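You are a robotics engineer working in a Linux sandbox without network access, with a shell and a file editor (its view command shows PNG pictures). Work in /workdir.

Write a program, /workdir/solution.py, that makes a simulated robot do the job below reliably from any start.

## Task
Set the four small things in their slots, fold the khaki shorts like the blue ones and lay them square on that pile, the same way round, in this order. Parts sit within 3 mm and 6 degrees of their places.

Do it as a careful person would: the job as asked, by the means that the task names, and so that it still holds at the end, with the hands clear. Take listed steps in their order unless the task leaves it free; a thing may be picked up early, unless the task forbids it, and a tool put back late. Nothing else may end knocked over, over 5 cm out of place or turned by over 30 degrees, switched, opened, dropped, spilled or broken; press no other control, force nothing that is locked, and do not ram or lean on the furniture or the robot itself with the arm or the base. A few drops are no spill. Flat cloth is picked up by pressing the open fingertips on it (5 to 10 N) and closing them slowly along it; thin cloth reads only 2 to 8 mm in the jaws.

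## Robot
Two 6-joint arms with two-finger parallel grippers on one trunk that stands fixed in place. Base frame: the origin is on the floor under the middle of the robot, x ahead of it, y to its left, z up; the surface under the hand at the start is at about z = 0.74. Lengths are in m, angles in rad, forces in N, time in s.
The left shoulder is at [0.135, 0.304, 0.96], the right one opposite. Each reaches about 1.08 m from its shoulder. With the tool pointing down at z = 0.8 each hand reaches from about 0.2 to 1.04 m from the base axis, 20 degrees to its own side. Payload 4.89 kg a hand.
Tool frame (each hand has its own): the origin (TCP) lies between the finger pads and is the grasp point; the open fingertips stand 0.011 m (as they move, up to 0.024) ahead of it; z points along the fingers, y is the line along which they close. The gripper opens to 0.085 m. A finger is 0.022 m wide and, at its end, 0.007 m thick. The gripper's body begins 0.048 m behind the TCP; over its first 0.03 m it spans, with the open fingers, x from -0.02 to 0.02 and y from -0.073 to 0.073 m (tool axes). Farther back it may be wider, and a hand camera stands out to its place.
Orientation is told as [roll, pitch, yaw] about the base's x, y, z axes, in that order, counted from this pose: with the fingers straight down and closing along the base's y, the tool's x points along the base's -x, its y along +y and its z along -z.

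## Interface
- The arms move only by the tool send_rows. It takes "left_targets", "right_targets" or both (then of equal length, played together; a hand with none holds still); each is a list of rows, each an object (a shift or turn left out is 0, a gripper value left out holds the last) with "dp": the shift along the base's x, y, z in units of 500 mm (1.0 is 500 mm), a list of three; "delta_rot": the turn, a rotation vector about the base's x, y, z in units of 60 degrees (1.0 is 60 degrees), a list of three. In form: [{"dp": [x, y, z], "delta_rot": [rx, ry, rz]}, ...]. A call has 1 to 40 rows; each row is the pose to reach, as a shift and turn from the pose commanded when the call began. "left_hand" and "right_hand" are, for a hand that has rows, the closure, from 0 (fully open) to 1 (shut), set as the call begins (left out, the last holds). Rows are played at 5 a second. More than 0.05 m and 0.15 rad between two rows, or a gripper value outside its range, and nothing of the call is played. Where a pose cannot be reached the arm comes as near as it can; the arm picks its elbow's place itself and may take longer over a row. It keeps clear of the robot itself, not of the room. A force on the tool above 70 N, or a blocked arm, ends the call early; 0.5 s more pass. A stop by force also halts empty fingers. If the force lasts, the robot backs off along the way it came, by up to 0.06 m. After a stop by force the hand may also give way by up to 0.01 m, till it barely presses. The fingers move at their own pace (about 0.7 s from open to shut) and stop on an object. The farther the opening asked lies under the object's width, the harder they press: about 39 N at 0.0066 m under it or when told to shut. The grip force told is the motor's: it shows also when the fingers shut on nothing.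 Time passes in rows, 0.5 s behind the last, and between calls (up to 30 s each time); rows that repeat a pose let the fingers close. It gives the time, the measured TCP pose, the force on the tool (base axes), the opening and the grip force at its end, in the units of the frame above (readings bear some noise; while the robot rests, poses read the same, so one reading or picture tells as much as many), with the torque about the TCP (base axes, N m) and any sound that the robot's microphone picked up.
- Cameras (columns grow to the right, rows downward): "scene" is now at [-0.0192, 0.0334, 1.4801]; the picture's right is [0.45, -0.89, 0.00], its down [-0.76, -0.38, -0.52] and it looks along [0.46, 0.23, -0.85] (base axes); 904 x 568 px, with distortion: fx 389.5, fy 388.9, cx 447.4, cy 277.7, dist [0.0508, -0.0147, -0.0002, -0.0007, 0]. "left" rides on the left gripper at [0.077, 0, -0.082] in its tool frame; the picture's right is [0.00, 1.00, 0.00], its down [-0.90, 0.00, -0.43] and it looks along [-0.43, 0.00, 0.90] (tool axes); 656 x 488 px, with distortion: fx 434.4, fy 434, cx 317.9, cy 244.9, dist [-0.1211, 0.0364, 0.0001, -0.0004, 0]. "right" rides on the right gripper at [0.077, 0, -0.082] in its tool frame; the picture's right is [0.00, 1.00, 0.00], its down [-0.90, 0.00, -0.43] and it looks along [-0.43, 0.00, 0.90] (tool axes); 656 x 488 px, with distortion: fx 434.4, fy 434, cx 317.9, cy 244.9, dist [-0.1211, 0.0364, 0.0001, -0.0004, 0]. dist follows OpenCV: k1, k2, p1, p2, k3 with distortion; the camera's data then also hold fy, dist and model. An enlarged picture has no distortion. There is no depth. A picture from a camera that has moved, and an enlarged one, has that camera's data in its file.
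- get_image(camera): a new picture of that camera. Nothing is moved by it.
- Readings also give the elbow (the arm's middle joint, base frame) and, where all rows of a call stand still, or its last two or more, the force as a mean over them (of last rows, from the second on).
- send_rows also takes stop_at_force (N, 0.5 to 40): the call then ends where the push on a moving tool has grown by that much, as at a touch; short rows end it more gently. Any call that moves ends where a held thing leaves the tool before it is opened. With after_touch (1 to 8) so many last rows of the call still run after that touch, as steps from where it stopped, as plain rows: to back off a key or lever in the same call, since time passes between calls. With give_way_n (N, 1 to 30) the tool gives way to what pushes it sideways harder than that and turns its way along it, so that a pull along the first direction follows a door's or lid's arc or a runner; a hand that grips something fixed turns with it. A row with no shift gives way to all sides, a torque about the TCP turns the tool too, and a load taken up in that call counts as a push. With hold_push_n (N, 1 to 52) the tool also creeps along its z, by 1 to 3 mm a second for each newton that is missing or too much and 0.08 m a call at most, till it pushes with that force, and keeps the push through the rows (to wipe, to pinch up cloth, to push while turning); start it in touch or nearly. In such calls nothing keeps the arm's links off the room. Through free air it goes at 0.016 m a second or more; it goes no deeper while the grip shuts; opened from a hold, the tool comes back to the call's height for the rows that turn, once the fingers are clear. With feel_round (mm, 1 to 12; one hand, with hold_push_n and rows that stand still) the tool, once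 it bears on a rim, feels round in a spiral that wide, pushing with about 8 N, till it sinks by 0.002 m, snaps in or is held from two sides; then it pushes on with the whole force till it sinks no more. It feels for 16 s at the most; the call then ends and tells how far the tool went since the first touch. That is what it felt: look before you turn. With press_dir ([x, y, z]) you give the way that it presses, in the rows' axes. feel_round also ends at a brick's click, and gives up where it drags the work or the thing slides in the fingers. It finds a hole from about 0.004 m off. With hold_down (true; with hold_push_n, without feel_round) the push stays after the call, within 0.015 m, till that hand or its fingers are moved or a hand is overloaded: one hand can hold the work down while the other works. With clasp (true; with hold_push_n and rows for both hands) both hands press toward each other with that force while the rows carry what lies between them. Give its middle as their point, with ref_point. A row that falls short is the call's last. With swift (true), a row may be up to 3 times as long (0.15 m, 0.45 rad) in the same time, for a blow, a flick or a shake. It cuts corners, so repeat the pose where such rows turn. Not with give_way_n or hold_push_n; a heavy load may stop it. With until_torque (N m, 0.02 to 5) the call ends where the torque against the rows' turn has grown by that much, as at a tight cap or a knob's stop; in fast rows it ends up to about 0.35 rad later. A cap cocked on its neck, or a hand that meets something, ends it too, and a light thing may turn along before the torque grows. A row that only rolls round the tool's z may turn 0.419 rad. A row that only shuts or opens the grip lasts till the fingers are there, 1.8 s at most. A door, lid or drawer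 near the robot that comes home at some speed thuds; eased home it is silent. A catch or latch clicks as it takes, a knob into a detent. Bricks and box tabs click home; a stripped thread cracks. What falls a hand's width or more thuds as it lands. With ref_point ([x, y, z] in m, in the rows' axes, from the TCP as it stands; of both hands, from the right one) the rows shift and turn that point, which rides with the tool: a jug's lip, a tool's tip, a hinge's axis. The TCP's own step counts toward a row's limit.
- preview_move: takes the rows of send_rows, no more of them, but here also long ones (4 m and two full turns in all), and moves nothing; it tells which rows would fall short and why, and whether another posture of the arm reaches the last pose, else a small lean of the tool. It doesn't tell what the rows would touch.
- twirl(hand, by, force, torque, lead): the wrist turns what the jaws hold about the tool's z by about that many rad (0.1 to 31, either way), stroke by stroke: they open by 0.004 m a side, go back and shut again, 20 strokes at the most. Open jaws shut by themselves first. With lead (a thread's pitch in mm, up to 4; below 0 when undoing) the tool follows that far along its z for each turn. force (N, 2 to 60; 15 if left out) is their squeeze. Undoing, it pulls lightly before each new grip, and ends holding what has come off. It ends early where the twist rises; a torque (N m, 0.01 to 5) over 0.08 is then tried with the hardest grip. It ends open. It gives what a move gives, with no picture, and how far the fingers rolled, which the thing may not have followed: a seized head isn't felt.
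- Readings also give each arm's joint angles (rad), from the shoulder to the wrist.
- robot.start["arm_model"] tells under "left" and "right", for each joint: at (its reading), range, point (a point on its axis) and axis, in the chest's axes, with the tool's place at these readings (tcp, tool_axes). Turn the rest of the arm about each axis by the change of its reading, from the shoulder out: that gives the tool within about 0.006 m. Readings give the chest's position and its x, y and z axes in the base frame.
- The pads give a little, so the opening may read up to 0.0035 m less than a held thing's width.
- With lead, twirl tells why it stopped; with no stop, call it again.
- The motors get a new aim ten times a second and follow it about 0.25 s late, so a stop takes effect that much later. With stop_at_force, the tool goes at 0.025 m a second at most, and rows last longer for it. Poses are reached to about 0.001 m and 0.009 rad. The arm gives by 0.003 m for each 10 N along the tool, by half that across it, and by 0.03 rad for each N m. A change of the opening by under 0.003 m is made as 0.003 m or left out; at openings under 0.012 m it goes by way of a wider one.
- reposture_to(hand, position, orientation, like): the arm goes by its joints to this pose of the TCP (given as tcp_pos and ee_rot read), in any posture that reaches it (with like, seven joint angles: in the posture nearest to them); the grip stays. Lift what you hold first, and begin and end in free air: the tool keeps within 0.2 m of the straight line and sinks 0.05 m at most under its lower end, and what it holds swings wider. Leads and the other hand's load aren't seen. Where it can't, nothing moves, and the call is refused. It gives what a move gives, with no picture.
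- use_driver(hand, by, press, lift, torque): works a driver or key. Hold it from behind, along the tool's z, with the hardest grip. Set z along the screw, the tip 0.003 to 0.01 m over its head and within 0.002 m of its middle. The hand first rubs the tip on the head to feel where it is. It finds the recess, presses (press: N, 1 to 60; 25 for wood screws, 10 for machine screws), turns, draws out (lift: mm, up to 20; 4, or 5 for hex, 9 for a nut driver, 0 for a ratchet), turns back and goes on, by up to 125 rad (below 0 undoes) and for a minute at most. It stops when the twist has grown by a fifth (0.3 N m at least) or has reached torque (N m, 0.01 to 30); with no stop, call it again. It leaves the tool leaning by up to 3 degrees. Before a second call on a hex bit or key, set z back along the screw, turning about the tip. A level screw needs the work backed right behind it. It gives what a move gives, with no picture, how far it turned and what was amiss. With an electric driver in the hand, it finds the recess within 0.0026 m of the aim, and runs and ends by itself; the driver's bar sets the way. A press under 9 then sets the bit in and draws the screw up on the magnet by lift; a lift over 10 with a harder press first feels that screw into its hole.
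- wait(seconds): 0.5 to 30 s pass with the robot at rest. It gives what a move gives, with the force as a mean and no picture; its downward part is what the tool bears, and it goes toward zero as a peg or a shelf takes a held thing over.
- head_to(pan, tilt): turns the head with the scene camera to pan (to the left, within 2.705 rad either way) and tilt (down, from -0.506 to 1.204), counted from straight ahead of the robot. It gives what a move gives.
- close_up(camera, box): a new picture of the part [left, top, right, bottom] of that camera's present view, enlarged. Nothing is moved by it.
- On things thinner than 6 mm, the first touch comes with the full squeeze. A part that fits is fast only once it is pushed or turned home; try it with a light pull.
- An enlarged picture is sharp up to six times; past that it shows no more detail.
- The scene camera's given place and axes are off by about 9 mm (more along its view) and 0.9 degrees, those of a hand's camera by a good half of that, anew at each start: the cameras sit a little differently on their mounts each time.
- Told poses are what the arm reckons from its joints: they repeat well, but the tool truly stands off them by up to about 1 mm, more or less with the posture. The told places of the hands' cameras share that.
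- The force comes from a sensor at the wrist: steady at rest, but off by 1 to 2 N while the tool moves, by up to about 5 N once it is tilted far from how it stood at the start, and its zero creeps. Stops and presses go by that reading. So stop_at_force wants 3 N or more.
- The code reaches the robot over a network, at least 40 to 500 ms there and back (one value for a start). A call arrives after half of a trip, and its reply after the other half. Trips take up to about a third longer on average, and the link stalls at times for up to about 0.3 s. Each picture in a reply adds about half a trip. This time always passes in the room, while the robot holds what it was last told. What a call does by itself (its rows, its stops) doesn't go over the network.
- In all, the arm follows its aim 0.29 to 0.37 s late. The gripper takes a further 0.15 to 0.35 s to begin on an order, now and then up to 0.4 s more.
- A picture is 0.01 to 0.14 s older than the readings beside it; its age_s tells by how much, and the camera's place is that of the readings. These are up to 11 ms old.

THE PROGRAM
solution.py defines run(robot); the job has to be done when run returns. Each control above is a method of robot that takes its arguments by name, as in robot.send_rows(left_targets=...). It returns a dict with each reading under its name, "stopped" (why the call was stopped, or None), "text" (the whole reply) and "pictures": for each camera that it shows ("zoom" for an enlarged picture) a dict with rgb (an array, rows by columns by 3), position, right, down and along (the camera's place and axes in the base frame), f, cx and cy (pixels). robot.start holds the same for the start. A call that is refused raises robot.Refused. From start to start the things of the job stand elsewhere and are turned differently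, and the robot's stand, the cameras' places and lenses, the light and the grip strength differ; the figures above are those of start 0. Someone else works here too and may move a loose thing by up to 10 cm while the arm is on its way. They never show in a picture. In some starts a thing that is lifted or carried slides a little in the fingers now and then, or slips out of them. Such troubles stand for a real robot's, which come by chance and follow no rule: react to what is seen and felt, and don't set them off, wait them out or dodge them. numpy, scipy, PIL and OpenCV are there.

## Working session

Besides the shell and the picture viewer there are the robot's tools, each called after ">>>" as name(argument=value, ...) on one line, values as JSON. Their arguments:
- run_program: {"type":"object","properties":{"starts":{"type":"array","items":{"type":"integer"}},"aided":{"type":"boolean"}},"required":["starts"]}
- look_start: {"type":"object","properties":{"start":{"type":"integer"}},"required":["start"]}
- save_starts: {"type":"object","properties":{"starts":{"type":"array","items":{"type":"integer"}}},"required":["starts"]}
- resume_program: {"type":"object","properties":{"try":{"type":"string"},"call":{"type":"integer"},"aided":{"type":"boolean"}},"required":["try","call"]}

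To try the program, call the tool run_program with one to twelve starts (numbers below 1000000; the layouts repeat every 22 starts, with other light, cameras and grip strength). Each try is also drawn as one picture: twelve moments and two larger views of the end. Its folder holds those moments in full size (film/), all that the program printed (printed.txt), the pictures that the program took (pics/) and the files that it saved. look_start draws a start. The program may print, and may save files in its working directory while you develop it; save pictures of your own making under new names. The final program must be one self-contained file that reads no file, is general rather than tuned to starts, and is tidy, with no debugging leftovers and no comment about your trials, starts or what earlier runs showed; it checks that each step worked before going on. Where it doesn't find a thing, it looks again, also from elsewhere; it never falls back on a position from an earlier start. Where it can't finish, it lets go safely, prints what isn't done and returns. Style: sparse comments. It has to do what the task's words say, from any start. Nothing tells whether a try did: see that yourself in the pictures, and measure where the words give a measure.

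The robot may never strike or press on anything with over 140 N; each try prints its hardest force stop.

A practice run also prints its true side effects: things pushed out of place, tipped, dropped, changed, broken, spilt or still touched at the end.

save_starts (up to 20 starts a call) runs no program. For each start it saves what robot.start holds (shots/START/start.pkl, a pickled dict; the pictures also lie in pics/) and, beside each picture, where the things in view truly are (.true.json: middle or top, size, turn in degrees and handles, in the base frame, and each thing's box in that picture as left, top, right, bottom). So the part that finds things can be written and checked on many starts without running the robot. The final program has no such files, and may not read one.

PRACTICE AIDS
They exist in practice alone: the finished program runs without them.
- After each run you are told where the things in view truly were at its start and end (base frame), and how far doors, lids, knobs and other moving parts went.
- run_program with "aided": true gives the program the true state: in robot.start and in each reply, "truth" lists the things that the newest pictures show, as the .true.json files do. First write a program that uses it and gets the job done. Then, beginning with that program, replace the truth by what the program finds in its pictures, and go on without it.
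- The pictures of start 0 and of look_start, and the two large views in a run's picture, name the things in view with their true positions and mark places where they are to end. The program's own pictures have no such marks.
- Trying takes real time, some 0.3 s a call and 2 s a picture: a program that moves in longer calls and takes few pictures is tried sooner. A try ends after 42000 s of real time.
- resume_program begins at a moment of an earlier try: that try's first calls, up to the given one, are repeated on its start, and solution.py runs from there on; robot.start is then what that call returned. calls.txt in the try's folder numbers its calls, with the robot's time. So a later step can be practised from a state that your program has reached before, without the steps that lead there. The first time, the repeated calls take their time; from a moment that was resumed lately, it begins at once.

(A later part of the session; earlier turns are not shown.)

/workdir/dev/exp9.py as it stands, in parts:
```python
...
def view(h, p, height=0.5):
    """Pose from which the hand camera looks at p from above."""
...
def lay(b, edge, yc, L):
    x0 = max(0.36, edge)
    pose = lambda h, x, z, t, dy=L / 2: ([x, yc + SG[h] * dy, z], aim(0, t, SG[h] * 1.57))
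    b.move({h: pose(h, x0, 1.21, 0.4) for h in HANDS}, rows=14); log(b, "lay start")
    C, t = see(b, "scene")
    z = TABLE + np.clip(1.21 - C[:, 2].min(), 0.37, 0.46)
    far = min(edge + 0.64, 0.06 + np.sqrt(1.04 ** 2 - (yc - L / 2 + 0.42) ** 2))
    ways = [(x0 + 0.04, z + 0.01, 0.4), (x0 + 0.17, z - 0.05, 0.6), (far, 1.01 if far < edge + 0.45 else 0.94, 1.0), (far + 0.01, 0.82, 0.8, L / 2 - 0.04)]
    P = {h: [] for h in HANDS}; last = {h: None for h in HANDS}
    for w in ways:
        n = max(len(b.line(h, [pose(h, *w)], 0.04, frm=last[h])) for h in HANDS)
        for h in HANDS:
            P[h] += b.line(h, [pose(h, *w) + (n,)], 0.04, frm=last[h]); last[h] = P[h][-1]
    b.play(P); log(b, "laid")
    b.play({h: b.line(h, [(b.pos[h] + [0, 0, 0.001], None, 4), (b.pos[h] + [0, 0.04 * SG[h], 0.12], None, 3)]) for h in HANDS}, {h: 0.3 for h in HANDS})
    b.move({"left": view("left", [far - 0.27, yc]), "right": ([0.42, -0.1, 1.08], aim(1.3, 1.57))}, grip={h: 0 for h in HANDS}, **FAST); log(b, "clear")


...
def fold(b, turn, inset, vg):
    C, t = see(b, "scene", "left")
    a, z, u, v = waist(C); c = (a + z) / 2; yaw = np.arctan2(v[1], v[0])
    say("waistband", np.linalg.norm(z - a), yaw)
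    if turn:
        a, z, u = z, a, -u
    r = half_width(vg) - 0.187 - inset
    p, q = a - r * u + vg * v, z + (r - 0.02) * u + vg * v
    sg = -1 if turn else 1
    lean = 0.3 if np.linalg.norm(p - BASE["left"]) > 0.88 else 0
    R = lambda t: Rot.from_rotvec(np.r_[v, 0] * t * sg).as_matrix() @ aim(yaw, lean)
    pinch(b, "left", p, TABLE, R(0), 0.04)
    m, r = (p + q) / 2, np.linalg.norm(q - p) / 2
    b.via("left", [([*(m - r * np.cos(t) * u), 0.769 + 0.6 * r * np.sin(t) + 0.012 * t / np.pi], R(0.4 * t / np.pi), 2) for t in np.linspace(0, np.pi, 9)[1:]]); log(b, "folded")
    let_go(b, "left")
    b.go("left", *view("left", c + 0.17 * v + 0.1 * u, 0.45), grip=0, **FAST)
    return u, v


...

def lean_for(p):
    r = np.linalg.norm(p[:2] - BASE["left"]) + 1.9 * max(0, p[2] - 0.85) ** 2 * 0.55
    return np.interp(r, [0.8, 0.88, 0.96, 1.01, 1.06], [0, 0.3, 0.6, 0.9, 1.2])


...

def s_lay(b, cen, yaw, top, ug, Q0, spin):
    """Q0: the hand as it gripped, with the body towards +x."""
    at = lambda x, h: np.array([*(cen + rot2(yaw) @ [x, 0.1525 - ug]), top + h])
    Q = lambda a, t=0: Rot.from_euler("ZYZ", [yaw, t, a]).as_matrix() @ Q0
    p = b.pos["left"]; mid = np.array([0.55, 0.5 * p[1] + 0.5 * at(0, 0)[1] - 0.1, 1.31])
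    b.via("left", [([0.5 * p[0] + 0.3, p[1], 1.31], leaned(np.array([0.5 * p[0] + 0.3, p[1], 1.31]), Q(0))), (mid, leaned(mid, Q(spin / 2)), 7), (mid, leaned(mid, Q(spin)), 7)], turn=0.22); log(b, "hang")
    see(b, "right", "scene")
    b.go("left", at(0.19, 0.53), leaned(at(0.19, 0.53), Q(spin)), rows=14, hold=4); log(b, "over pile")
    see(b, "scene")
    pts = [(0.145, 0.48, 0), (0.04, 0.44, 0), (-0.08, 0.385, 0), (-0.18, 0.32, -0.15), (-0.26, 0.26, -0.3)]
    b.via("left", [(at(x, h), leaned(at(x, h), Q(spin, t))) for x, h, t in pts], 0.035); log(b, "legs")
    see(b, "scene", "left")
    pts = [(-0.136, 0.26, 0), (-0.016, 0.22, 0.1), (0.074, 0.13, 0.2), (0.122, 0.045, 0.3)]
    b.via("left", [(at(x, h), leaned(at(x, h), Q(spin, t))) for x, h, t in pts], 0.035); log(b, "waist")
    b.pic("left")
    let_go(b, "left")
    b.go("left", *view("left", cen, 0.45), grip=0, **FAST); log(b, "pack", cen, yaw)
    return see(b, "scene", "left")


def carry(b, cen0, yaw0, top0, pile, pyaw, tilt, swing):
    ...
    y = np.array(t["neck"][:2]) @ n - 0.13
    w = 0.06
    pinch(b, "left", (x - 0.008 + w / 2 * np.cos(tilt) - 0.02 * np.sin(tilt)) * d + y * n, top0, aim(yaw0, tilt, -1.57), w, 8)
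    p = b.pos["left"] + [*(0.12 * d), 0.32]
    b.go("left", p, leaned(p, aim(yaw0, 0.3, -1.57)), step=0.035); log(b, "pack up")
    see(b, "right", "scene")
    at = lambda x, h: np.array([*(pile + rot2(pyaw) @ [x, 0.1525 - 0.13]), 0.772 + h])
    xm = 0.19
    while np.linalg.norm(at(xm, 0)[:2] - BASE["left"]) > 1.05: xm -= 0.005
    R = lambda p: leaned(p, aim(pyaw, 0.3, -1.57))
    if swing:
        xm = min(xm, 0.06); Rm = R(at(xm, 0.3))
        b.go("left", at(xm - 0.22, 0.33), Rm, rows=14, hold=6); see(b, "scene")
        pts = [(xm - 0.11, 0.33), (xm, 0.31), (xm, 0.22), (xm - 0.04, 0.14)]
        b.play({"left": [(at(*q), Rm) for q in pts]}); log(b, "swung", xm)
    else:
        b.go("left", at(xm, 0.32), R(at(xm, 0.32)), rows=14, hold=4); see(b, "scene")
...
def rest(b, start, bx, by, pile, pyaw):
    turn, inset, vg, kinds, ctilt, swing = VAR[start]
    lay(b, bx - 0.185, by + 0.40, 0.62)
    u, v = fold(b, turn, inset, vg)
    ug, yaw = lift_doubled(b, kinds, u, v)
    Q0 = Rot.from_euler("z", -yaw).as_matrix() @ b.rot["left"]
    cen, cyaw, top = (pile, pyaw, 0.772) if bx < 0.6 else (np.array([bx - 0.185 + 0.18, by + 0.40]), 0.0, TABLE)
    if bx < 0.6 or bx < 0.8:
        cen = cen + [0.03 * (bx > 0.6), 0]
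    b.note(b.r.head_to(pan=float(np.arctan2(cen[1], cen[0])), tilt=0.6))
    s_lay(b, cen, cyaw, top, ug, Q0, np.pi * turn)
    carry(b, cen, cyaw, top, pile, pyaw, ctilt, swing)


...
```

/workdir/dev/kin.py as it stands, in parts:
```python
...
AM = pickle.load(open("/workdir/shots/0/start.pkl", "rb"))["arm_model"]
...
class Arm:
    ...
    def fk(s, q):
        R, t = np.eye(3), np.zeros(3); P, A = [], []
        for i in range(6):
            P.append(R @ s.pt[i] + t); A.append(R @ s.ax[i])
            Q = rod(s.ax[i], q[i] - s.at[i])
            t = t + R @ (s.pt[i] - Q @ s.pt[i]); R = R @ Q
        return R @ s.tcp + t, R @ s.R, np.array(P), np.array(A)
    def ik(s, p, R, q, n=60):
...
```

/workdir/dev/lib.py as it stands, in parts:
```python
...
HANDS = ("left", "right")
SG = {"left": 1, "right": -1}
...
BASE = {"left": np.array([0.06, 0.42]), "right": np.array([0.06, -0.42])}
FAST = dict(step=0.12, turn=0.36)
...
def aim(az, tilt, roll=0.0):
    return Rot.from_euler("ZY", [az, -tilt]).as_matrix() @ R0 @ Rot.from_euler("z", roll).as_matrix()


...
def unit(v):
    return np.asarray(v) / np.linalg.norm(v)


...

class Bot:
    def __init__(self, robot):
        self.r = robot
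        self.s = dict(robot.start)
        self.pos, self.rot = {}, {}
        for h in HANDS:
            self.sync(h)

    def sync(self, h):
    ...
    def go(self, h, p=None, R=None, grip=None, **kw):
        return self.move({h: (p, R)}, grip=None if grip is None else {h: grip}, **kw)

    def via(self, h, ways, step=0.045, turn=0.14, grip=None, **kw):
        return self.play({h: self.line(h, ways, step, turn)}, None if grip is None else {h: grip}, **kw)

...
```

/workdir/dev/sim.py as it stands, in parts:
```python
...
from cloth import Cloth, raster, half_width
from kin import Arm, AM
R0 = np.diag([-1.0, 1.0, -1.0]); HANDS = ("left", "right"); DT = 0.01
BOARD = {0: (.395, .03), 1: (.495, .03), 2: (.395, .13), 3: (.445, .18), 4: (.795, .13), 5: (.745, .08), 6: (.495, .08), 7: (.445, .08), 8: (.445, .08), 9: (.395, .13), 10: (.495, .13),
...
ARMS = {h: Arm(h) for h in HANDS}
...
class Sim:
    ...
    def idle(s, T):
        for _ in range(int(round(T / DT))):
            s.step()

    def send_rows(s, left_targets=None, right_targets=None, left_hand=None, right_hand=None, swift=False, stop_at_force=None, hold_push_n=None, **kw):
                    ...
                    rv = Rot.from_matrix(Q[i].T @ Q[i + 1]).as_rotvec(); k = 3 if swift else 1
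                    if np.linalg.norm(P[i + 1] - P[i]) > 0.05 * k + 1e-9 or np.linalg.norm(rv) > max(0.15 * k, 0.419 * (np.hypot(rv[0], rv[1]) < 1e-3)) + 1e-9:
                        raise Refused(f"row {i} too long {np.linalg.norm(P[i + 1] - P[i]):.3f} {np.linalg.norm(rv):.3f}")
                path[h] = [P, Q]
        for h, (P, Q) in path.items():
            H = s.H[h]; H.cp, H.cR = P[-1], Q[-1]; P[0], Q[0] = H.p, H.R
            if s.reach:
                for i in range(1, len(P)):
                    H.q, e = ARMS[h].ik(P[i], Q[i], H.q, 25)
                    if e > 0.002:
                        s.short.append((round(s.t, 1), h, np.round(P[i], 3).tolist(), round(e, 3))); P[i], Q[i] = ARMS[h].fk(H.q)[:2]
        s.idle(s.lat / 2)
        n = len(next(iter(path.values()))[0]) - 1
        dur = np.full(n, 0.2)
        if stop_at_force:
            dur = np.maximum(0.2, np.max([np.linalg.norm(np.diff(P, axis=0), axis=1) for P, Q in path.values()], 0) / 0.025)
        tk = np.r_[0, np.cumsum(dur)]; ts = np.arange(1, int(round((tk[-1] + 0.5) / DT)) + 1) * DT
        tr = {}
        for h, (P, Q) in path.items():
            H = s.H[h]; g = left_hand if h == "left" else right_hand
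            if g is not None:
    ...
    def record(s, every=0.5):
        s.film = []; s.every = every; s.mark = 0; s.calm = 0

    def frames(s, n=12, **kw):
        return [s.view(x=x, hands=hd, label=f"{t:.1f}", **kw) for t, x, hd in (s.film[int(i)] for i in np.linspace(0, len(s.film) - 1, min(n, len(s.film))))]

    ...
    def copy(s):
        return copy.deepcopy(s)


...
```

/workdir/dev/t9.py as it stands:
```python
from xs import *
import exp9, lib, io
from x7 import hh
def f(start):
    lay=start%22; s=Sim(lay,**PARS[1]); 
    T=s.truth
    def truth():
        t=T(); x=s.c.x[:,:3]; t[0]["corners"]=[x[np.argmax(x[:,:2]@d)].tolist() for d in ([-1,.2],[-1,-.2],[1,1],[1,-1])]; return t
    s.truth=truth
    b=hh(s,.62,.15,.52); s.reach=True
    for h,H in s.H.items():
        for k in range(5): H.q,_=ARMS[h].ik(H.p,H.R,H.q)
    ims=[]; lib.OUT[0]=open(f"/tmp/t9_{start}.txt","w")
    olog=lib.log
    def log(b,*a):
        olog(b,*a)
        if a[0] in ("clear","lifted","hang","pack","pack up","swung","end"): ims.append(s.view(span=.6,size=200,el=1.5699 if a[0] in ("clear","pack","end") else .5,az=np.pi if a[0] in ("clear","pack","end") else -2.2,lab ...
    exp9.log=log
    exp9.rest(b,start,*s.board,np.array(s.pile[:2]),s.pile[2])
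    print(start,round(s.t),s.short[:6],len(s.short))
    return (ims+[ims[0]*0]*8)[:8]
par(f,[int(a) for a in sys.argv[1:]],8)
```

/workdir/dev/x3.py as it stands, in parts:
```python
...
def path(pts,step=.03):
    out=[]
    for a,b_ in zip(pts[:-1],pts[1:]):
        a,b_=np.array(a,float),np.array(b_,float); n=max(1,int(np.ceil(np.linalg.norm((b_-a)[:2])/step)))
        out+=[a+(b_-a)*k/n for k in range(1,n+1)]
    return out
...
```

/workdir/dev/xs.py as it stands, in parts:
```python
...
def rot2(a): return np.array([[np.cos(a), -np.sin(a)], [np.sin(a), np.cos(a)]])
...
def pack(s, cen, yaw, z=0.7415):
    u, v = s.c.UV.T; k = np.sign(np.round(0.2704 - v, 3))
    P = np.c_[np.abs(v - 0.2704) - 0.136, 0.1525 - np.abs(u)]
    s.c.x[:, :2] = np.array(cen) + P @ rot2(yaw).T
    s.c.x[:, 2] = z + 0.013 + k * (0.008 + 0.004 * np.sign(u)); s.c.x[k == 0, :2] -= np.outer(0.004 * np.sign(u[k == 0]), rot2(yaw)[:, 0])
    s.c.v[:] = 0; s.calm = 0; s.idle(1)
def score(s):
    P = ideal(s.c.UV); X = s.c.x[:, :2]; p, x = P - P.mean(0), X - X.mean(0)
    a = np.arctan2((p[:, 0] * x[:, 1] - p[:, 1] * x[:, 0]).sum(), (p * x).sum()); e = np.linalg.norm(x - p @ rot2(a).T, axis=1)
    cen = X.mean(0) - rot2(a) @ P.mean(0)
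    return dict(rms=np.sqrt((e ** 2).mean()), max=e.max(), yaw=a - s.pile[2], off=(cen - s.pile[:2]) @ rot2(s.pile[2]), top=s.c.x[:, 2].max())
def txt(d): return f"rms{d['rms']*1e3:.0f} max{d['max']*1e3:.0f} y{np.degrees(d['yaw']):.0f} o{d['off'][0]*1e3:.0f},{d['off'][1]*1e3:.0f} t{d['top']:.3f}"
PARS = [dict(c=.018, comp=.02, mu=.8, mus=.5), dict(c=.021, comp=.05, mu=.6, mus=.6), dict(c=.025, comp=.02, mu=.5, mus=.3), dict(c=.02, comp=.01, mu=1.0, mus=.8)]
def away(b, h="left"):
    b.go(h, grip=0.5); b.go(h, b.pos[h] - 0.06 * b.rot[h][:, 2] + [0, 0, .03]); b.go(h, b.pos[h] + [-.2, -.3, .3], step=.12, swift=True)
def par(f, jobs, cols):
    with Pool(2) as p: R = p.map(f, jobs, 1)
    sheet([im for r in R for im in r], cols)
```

```bash
cd /workdir/dev && python3 -c "
from kin import *
for h in ('left','right'):
    A=Arm(h); print(h); print(np.c_[A.at,A.rng,A.pt,A.ax].round(4)); print(A.tcp, A.R.round(3))
"
```

```text
left
[[-5.7280e-01 -2.9671e+00  2.9671e+00  6.0000e-02  4.2000e-01  9.6000e-01
   0.0000e+00  0.0000e+00 -1.0000e+00]
 [-6.0600e-02 -1.6581e+00  1.9548e+00  1.3480e-01  3.0400e-01  9.6000e-01
  -5.4200e-01  8.4040e-01  0.0000e+00]
 [ 1.8179e+00  3.4900e-02  2.8623e+00  4.2200e-02  4.0020e-01  1.3842e+00
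  -5.4200e-01  8.4040e-01  0.0000e+00]
 [ 1.7567e+00 -1.1519e+00  4.7648e+00  3.6590e-01  6.0890e-01  1.3115e+00
   5.4200e-01 -8.4040e-01  0.0000e+00]
 [ 1.5708e+00 -2.9671e+00  2.9671e+00  4.3470e-01  5.0220e-01  1.3115e+00
   8.4040e-01  5.4200e-01 -7.0000e-04]
 [-5.7280e-01 -3.0543e+00  3.0543e+00  5.1870e-01  5.5640e-01  1.2114e+00
   6.0000e-04  4.0000e-04  1.0000e+00]]
[0.5186 0.5563 1.0694] [[-1.    -0.    -0.001]
 [-0.     1.    -0.   ]
 [ 0.001 -0.    -1.   ]]
right
[[ 4.8330e-01 -2.9671e+00  2.9671e+00  6.0000e-02 -4.2000e-01  9.6000e-01
   0.0000e+00  0.0000e+00  1.0000e+00]
 [ 3.8140e-01 -1.6581e+00  1.9548e+00 -4.1000e-03 -2.9780e-01  9.6000e-01
  -4.6470e-01  8.8550e-01  0.0000e+00]
 [ 1.4643e+00  3.4900e-02  2.8623e+00  1.9680e-01 -3.4030e-01  1.3545e+00
  -4.6470e-01  8.8550e-01  0.0000e+00]
 [ 1.8464e+00 -1.1519e+00  4.7648e+00  5.3090e-01 -1.6500e-01  1.2481e+00
   4.6470e-01 -8.8550e-01  0.0000e+00]
 [ 1.5710e+00 -2.9671e+00  2.9671e+00  4.7180e-01 -5.2500e-02  1.2481e+00
  -8.8550e-01 -4.6470e-01 -7.0000e-04]
 [ 4.8310e-01 -3.0543e+00  3.0543e+00  5.6050e-01 -6.0000e-03  1.1482e+00
   7.0000e-04  2.0000e-04 -1.0000e+00]]
[ 0.5606 -0.006   1.0061] [[-1.    -0.     0.001]
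 [-0.     1.     0.   ]
 [-0.001  0.    -1.   ]]
```

```bash
cd /workdir/dev && python3 - <<'E'
import re
s=open('lib.py').read()
s=s.replace('''class Bot:''','''def stretch(h, p, R):
    """Distance from the shoulder to the first wrist joint, and the arm's azimuth."""
    w = np.asarray(p) - 0.242 * R[:, 2] - [*BASE[h], 0.96]
    az = np.arctan2(w[1], w[0]) + SG[h] * np.arcsin(min(1, 0.134 / np.hypot(w[0], w[1])))
    w = w - 0.1 * unit(np.cross(R[:, 2], [-np.sin(az), np.cos(az), 1e-6]))
    return np.hypot(w[0] * np.cos(az) + w[1] * np.sin(az), w[2]), az


def leaned(h, p, R, limit=0.8):
    """R, leaned outwards as far as the arm needs to reach p."""
    az = stretch(h, p, R)[1]
    tries = [Rot.from_rotvec(a * np.array([np.sin(az), -np.cos(az), 0])).as_matrix() @ R for a in np.arange(0, 1.5, 0.04)]
    return tries[np.argmin([max(limit, stretch(h, p, Q)[0]) for Q in tries])]


def reaches(h, p, R, limit=0.802):
    return stretch(h, p, leaned(h, p, R))[0] <= limit


class Bot:''')
open('lib.py','w').write(s)
s=open('sim.py').read()
old=s[s.index("                    H.q, e = ARMS[h].ik(P[i], Q[i], H.q, 25)"):s.index("        s.idle(s.lat / 2)\n        n = len")]
s=s.replace(old,'''                    D, az = stretch(h, P[i], Q[i]); z = Q[i][:, 2]; a5 = np.cross(z, [-np.sin(az), np.cos(az), 0]); sn = np.linalg.norm(a5); a5 /= sn
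                    q6 = np.arctan2(-np.cross(-a5, Q[i][:, 0]) @ z, -a5 @ Q[i][:, 0])
                    if abs(q6) > 3.0 or abs(q6 - getattr(H, "q6", q6)) > 3 or sn < 0.25 or D < 0.16: s.short.append((round(s.t, 1), h, "wrist", np.round(P[i], 2).tolist(), round(float(q6), 2), round(float(sn), 2), round(float(D), 2)))
                    H.q6 = q6
                    if D > 0.815:
                        s.short.append((round(s.t, 1), h, np.round(P[i], 3).tolist(), round(float(D - .815), 3))); P[i] = P[i] - (D - 0.815) * np.array([np.cos(az), np.sin(az), 0])
''')
s=s.replace("from kin import Arm, AM","from kin import Arm, AM\nfrom lib import stretch")
open('sim.py','w').write(s)
s=open('exp9.py').read()
a=s.index("def lean_for"); z=s.index("def s_lay")
s=s[:a]+s[z:]
s=s.replace("leaned(","leaned('left', ")
s=s.replace("np.pi * turn)","-np.pi * turn)")
s=s.replace('''    pose = lambda h, x, z, t, dy=L / 2: ([x, yc + SG[h] * dy, z], aim(0, t, SG[h] * 1.57))''','''    pose = lambda h, x, z, t, dy=L / 2: ([x, yc + SG[h] * dy, z], leaned(h, [x, yc + SG[h] * dy, z], aim(0.5 * t * (h == "right"), t, SG[h] * 1.57 + 0.5 * t * (h == "right"))))''')
s=s.replace('''    far = min(edge + 0.64, 0.06 + np.sqrt(1.04 ** 2 - (yc - L / 2 + 0.42) ** 2))''','''    far = edge + 0.64
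    while not reaches("right", *pose("right", far, 1.0, 1.0)): far -= 0.01''')
s=s.replace("(far + 0.01, 0.82, 0.8, L / 2 - 0.04)","(far - 0.02, 0.82, 0.8, L / 2 - 0.03)")
s=s.replace('''    lean = 0.3 if np.linalg.norm(p - BASE["left"]) > 0.88 else 0
    R = lambda t: Rot.from_rotvec(np.r_[v, 0] * t * sg).as_matrix() @ aim(yaw, lean)''','''    R = lambda t: leaned("left", [*p, 0.85], Rot.from_rotvec(np.r_[v, 0] * t * sg).as_matrix() @ aim(yaw, 0))''')
s=s.replace('''    while np.linalg.norm(at(xm, 0)[:2] - BASE["left"]) > 1.05: xm -= 0.005''','''    while not reaches("left", at(xm, 0.32), aim(pyaw, 0.3, -1.57)): xm -= 0.005''')
open('exp9.py','w').write(s)
E
python3 -c "
from lib import *
from kin import Arm
for h in HANDS:
    A=Arm(h)
    for R in (aim(0,0),aim(.5,.9,1),aim(-.3,.7,-1)):
        p=np.array([.75,.1*SG[h],.9]); q,e=A.ik(p,R,A.at,200); P=A.fk(q)[2]; d=P[3]-P[1]; ax=A.fk(q)[3][1]; d-=ax*(d@ax)
        print(h,round(e,4),np.linalg.norm(d).round(4),stretch(h,p,R),q.round(2))
"; time python3 t9.py 66 110 14 17 5 12
```

```text
left 0.0001 0.6736 (np.float64(0.6737425525504429), np.float64(-0.257141367851626)) [0.26 0.72 1.2  1.93 1.57 0.26]
left 0.0 0.5717 (np.float64(0.571716210585665), np.float64(-0.4626123893726075)) [ 0.46  0.76  1.59  2.98  2.27 -0.27]
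left 0.0 0.5184 (np.float64(0.5185011127533676), np.float64(-0.24586212353316586)) [0.25 0.62 1.77 3.09 1.54 0.96]
right 0.0 0.6737 (np.float64(0.6737425525504429), np.float64(0.257141367851626)) [0.26 0.72 1.2  1.93 1.57 0.26]
right 0.0 0.4915 (np.float64(0.4916435349606883), np.float64(0.1758064811837)) [0.18 0.67 1.85 3.4  1.32 0.79]
right 0.0 0.5599 (np.float64(0.5600153225654086), np.float64(0.3882446596695485)) [ 0.39  0.67  1.63  2.88  1.99 -0.44]
66 92 [(17.2, 'right', 'wrist', [0.42, -0.1, 1.08], 0.01, 0.11, 0.28), (55.0, 'left', 'wrist', [0.25, 0.92, 1.09], -3.01, 1.0, 0.56), (55.0, 'left', 'wrist', [0.22, 0.92, 1.07], -3.09, 1.0, 0.54), (55.0, 'left', 'wrist', [0.2, 0.92, 1.05], 3.12, 1.0, 0.52), (55.0, 'left', 'wrist', [0.17, 0.92, 1.03], 3.04, 0.99, 0.5), (59.7, 'left', 'wrist', [0.2, 0.92, 1.03], 3.14, 1.0, 0.51)] 7
14 91 [(10.3, 'right', [0.8, 0.35, 0.82], 0.004), (14.9, 'right', [0.8, 0.35, 0.82], 0.004), (14.9, 'right', [0.8, 0.35, 0.821], 0.004), (14.9, 'right', [0.8, 0.35, 0.821], 0.004), (14.9, 'right', [0.8, 0.35, 0.821], 0.004), (17.0, 'right', 'wrist', [0.42, -0.1, 1.08], 0.01, 0.11, 0.28)] 12
5 91 [(16.8, 'right', 'wrist', [0.42, -0.1, 1.08], 0.01, 0.11, 0.28), (63.5, 'left', [0.906, 0.52, 0.837], 0.0), (63.5, 'left', [0.912, 0.519, 0.862], 0.011)] 3
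110 89 [(17.2, 'right', 'wrist', [0.42, -0.1, 1.08], 0.01, 0.11, 0.28)] 1
17 91 [(17.6, 'right', 'wrist', [0.42, -0.1, 1.08], 0.01, 0.11, 0.28)] 1
12 90 [(16.4, 'right', 'wrist', [0.42, -0.1, 1.08], 0.01, 0.11, 0.28)] 1
real	1m1.173s
user	1m52.194s
sys	0m1.172s
```

View /workdir/pics/m.png

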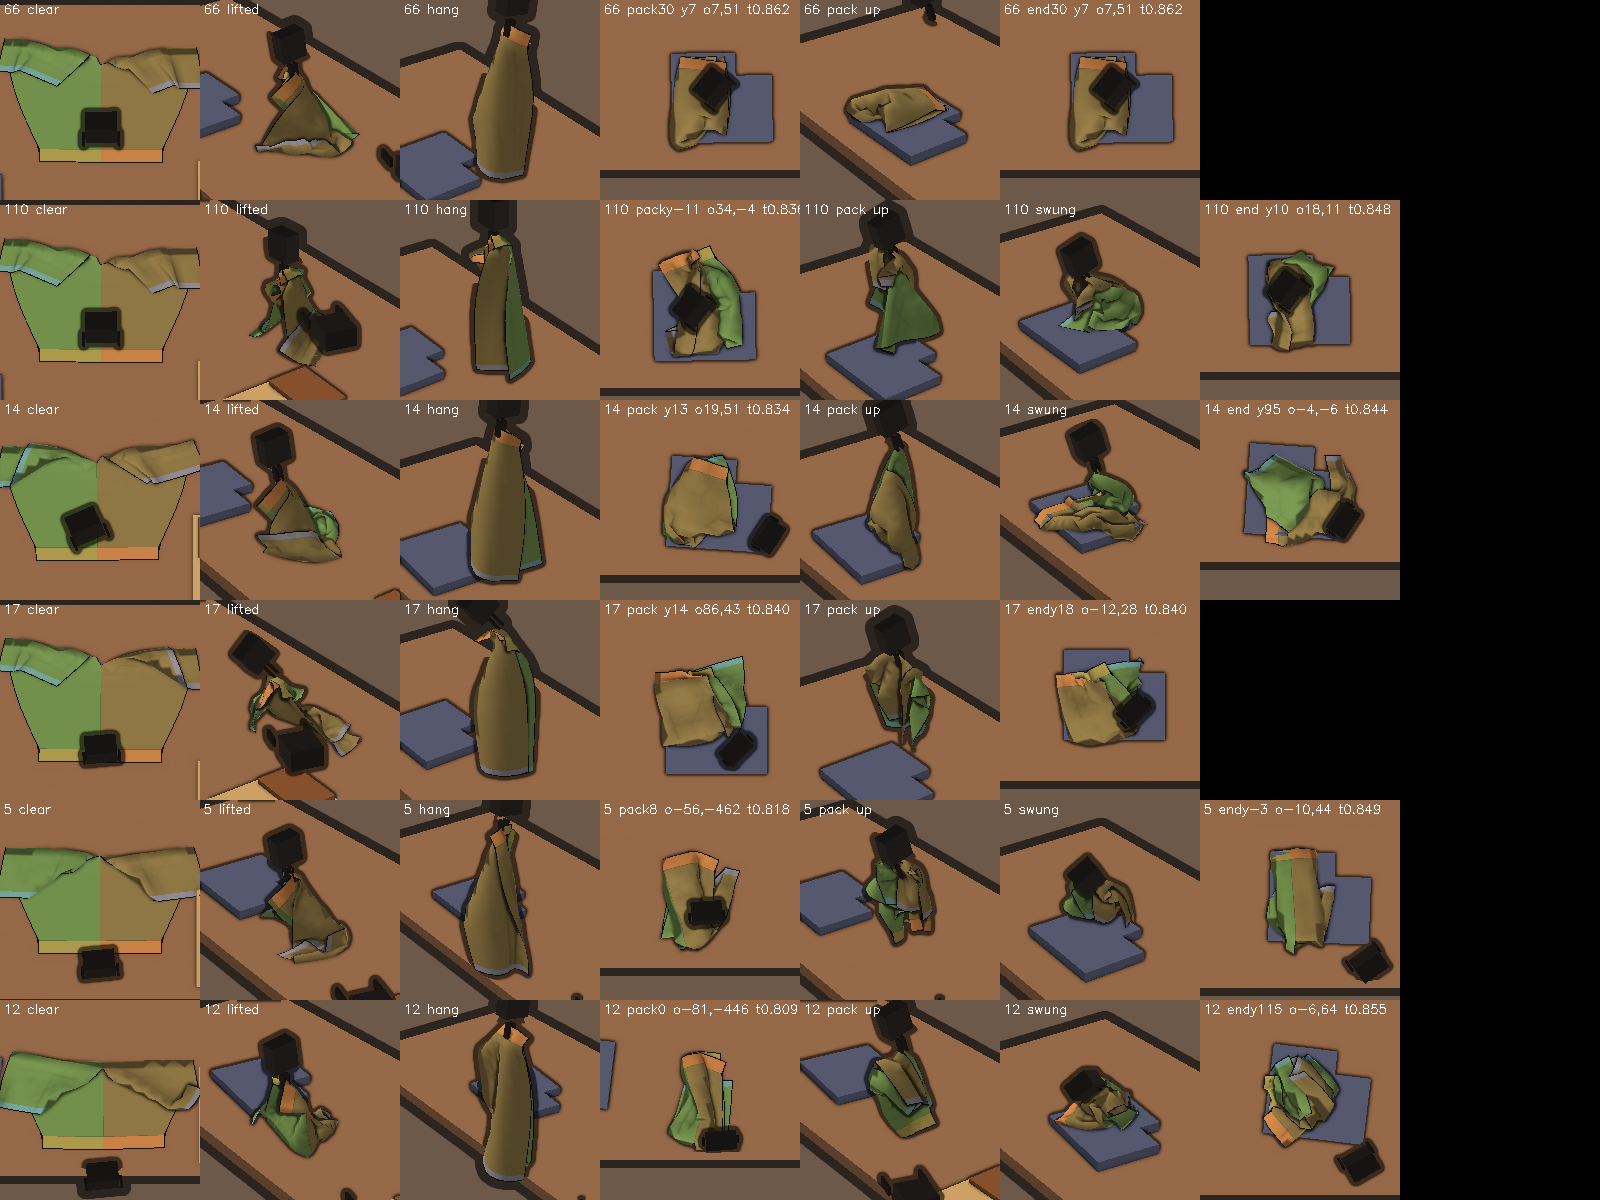

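```bash
cd /workdir/dev
cat > x9.py <<'E'
from xs import *
def f(job):
    P,kind=job; S=230
    s=Sim(17,reach=False,res=(12,15,9),**P); px,py,_=s.pile; s.H["right"].p=s.H["right"].cp=np.array([0,-1,1.])
    yaw0=-1.0 if kind=="T1" else 0.; cen=np.array([.72,.48]); pack(s,cen,yaw0); ims=[s.view(span=.5,size=S,label=kind+txt(score(s))[-7:])]
    d,n=rot2(yaw0).T; b=Bot(s)
    x=(s.c.x[:,:2]@d).min(); y=cen@n+.02; tilt=.3; w=.06
    p=(x-.008+w/2*np.cos(tilt)-.02*np.sin(tilt))*d+y*n; R=aim(yaw0,tilt,-1.57)
    b.go("left",[*p,.83],R,grip=1-w/.085,**FAST); b.go("left",[*p,.75],stop_at_force=4); b.go("left",grip=1,hold=3,hold_push_n=8)
    p0=b.pos["left"].copy(); at=lambda x,h,y=.02:np.array([px+x,py+y,.772+h])
    if kind=="T1":
        ax=p0[:2]+.2*d; end=at(.085,0)[:2]; 
        ts=np.linspace(0,1,26)[1:]; B=np.array([ax,ax-.2*d,end+[.14,0],end]); path=[]
        for t in ts:
            q=(1-t)**3*B[0]+3*(1-t)**2*t*B[1]+3*(1-t)*t*t*B[2]+t**3*B[3]; tg=unit((1-t)**2*(B[1]-B[0])+2*(1-t)*t*(B[2]-B[1])+t*t*(B[3]-B[2]))
            path.append(([*(q+.2*tg),np.interp(t,[0,.2,.5,1],[.79,.87,.86,.81])],aim(np.arctan2(-tg[1],-tg[0]),.8,-1.57)))
        s.record(.1); b.via("left",path,.035,.3); ims+=s.frames(5,el=.8,az=-2.6,span=.55,size=S)[1:4]
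    else:
        tl={"T2":.3,"T3":1.3}[kind]
        b.go("left",p0+[.1,0,.33],aim(0,tl,-1.57),step=.03); b.go("left",at(.25,.32),rows=14,hold=4)
        ims+=[s.view(el=.2,span=.5,size=S),s.view(el=.6,az=-1.57,span=.5,size=S)]
        b.via("left",[(at(.2,.24),None),(at(.05,.12),None),(at(-.03,.06),None)],.03); ims+=[s.view(el=.8,az=-2.6,span=.55,size=S)]
        b.go("left",at(-.125,.04),step=.03)
    away(b); ims+=[s.view(span=.5,size=S,at=(px,py,.78),label=txt(score(s)))]
    return ims
par(f,[(P,k) for k in ("T1","T2","T3") for P in PARS[:2]],5)
E
time python3 x9.py
```

```text
multiprocessing.pool.RemoteTraceback: 
"""
Traceback (most recent call last):
  File "/workdir/dev/x9.py", line 24, in f
    away(b); ims+=[s.view(span=.5,size=S,at=(px,py,.78),label=txt(score(s)))]
    ~~~~^^^
  File "/workdir/dev/xs.py", line 28, in away
    b.go(h, grip=0.5); b.go(h, b.pos[h] - 0.06 * b.rot[h][:, 2] + [0, 0, .03]); b.go(h, b.pos[h] + [-.2, -.3, .3], step=.12, swift=True)
                                                                                ~~~~^^^^^^^^^^^^^^^^^^^^^^^^^^^^^^^^^^^^^^^^^^^^^^^^^^^^
  File "/workdir/dev/lib.py", line 141, in go
    return self.move({h: (p, R)}, grip=None if grip is None else {h: grip}, **kw)
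           ~~~~~~~~~^^^^^^^^^^^^^^^^^^^^^^^^^^^^^^^^^^^^^^^^^^^^^^^^^^^^^^^^^^^^^
  File "/workdir/dev/lib.py", line 138, in move
    return self.play({h: self.line(h, [(*g, n)] + [(None, None)] * hold, step, turn) for h, g in goals.items()}, grip, **kw)
           ~~~~~~~~~^^^^^^^^^^^^^^^^^^^^^^^^^^^^^^^^^^^^^^^^^^^^^^^^^^^^^^^^^^^^^^^^^^^^^^^^^^^^^^^^^^^^^^^^^^^^^^^^^^^^^^^^
  File "/workdir/dev/lib.py", line 113, in play
    rep = self.note(self.r.send_rows(**args, **kw))
                    ~~~~~~~~~~~~~~~~^^^^^^^^^^^^^^
TypeError: sim.Sim.send_rows() got multiple values for keyword argument 'swift'
"""

The above exception was the direct cause of the following exception:

Traceback (most recent call last):
  File "/workdir/dev/x9.py", line 26, in <module>
    par(f,[(P,k) for k in ("T1","T2","T3") for P in PARS[:2]],5)
    ~~~^^^^^^^^^^^^^^^^^^^^^^^^^^^^^^^^^^^^^^^^^^^^^^^^^^^^^^^^^
  File "/workdir/dev/xs.py", line 30, in par
    with Pool(2) as p: R = p.map(f, jobs, 1)
                           ~~~~~^^^^^^^^^^^^
TypeError: sim.Sim.send_rows() got multiple values for keyword argument 'swift'

real	0m34.448s
user	1m7.786s
sys	0m0.089s
```

View /workdir/pics/m.png

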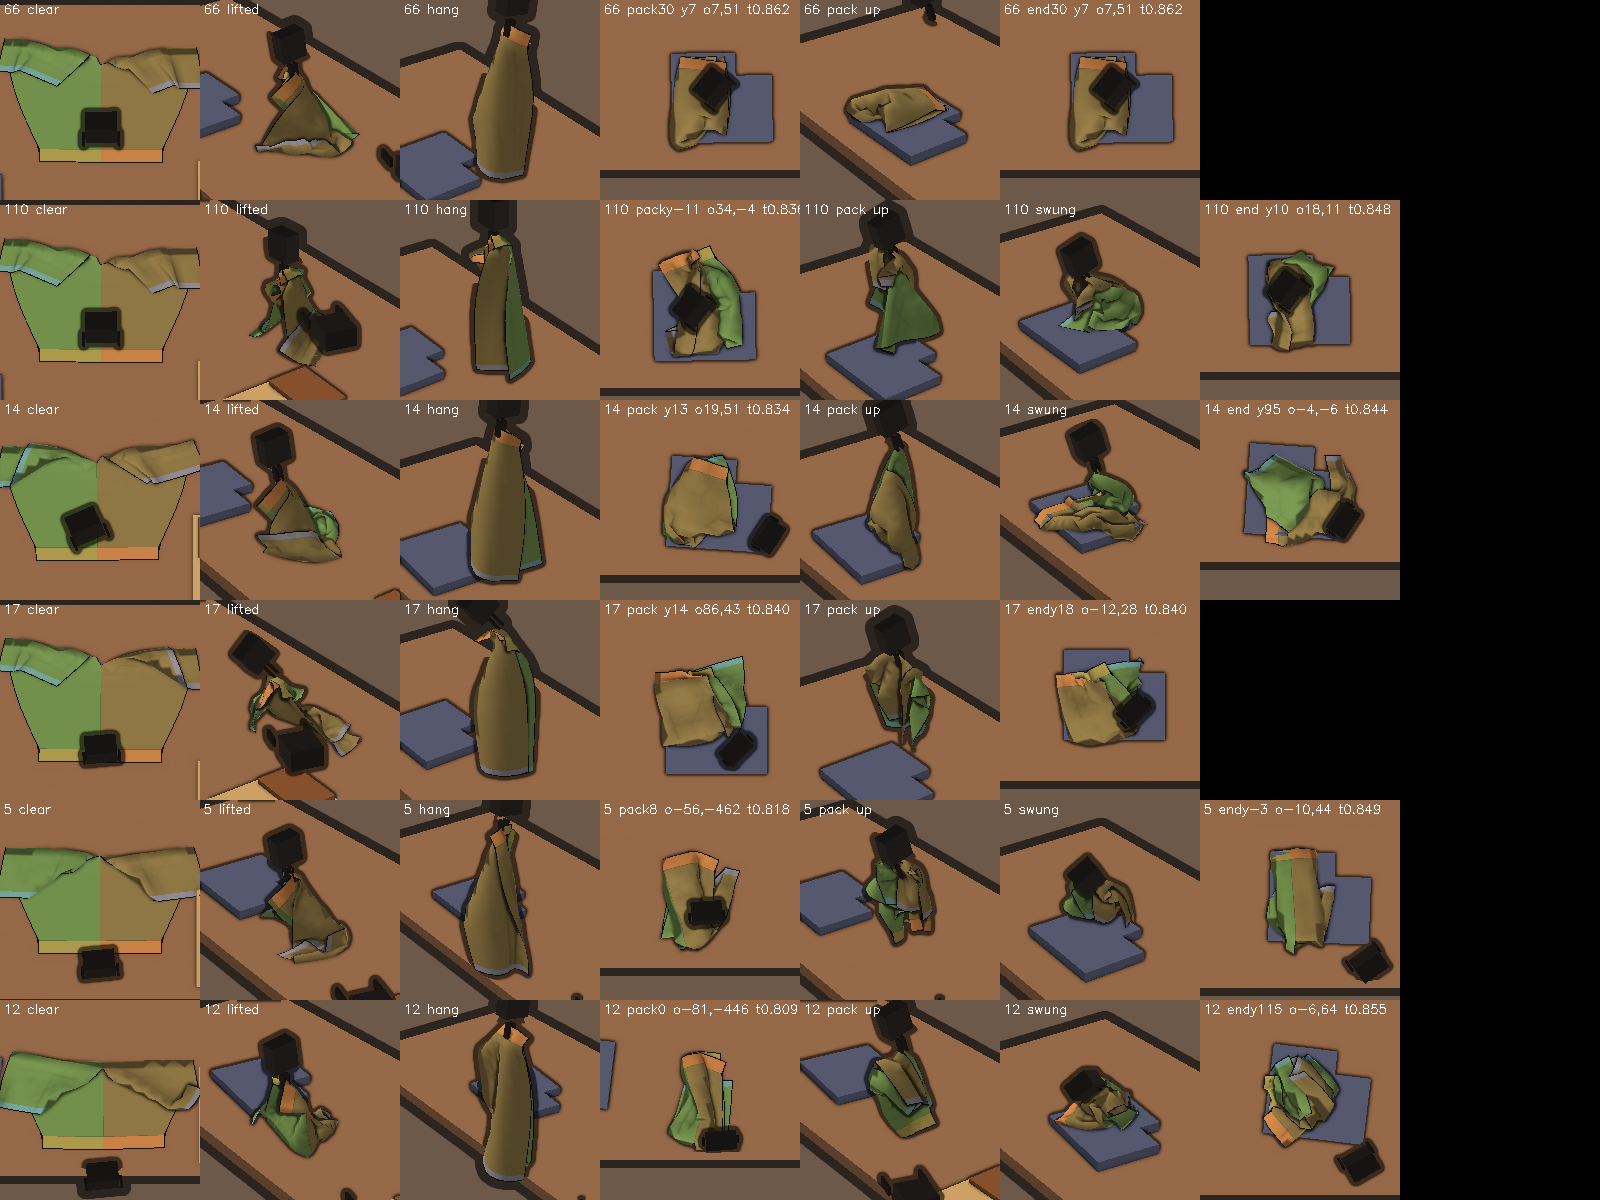

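```bash
cd /workdir/dev && sed -i 's/, step=.12, swift=True)/, step=.12)/' xs.py && time python3 x9.py
```

```text
real	0m35.308s
user	1m9.397s
sys	0m0.084s
```

View /workdir/pics/m.png

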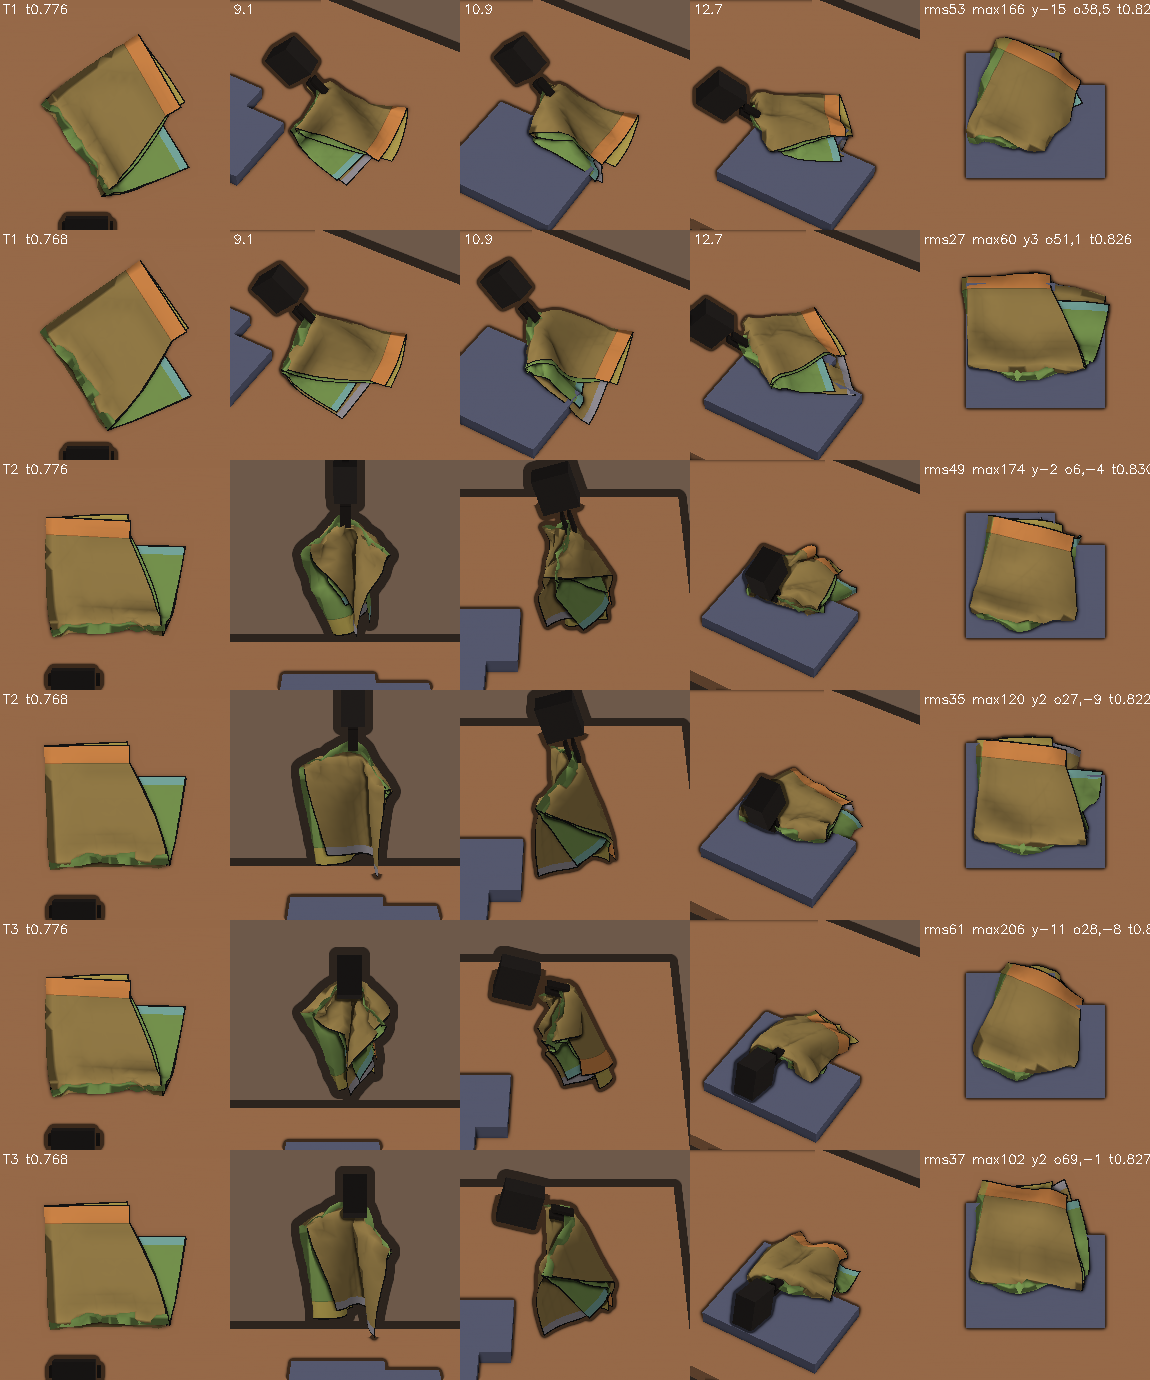

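```bash
cd /workdir/dev && cat > x10.py <<'E'
from xs import *
def f(job):
    P,kind,lift=job; S=230
    s=Sim(0,reach=False,res=(12,15,9),**P); px,py,_=s.pile; s.H["right"].p=s.H["right"].cp=np.array([0,-1,1.])
    yaw0=-.6; cen=np.array([.74,.36]); pack(s,cen,yaw0); ims=[s.view(span=.5,size=S,label=f"{kind} {lift}"+txt(score(s))[-7:])]
    b=Bot(s); hd=2.31; ell=.24
    d=rot2(yaw0+hd)[:,0]; K=s.c.x[np.argmax(s.c.x[:,:2]@d),:2]
    roll={"across":0,"along":-1.57}[kind]; w=.06
    p=K-(.022 if kind=="across" else .022)*d; R=aim(yaw0+hd+np.pi,.2*(kind=="along"),roll)
    b.go("left",[*p,.83],R,grip=1-w/.085,**FAST); b.go("left",[*p,.75],stop_at_force=4); b.go("left",grip=1,hold=3,hold_push_n=8)
    p0=b.pos["left"].copy(); e=rot2(hd)[:,0]
    ax=p0[:2]-ell*d; end=np.array([px-.136,py+.1525])-(ell+.022)*e
    ts=np.linspace(0,1,31)[1:]; B=np.array([ax,ax+.2*d,end-.2*e,end]); path=[]
    for t in ts:
        q=(1-t)**3*B[0]+3*(1-t)**2*t*B[1]+3*(1-t)*t*t*B[2]+t**3*B[3]; tg=unit((1-t)**2*(B[1]-B[0])+2*(1-t)*t*(B[2]-B[1])+t*t*(B[3]-B[2]))
        path.append(([*(q+ell*tg),np.interp(t,[0,.15,.7,1],[.775,.772+lift,.772+lift,.81])],aim(np.arctan2(-tg[1],-tg[0]),.6,roll)))
    s.record(.1); b.via("left",path,.035,.3); ims+=s.frames(6,el=.8,az=2.0,span=.55,size=S)[1:5]
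    away(b); ims+=[s.view(span=.5,size=S,at=(px,py,.78),label=txt(score(s)))]
    return ims
par(f,[(P,k,l) for k,l in (("across",.06),("along",.06),("along",.11)) for P in PARS[:2]],6)
E
time python3 x10.py
```

```text
real	0m29.520s
user	0m57.684s
sys	0m0.123s
```

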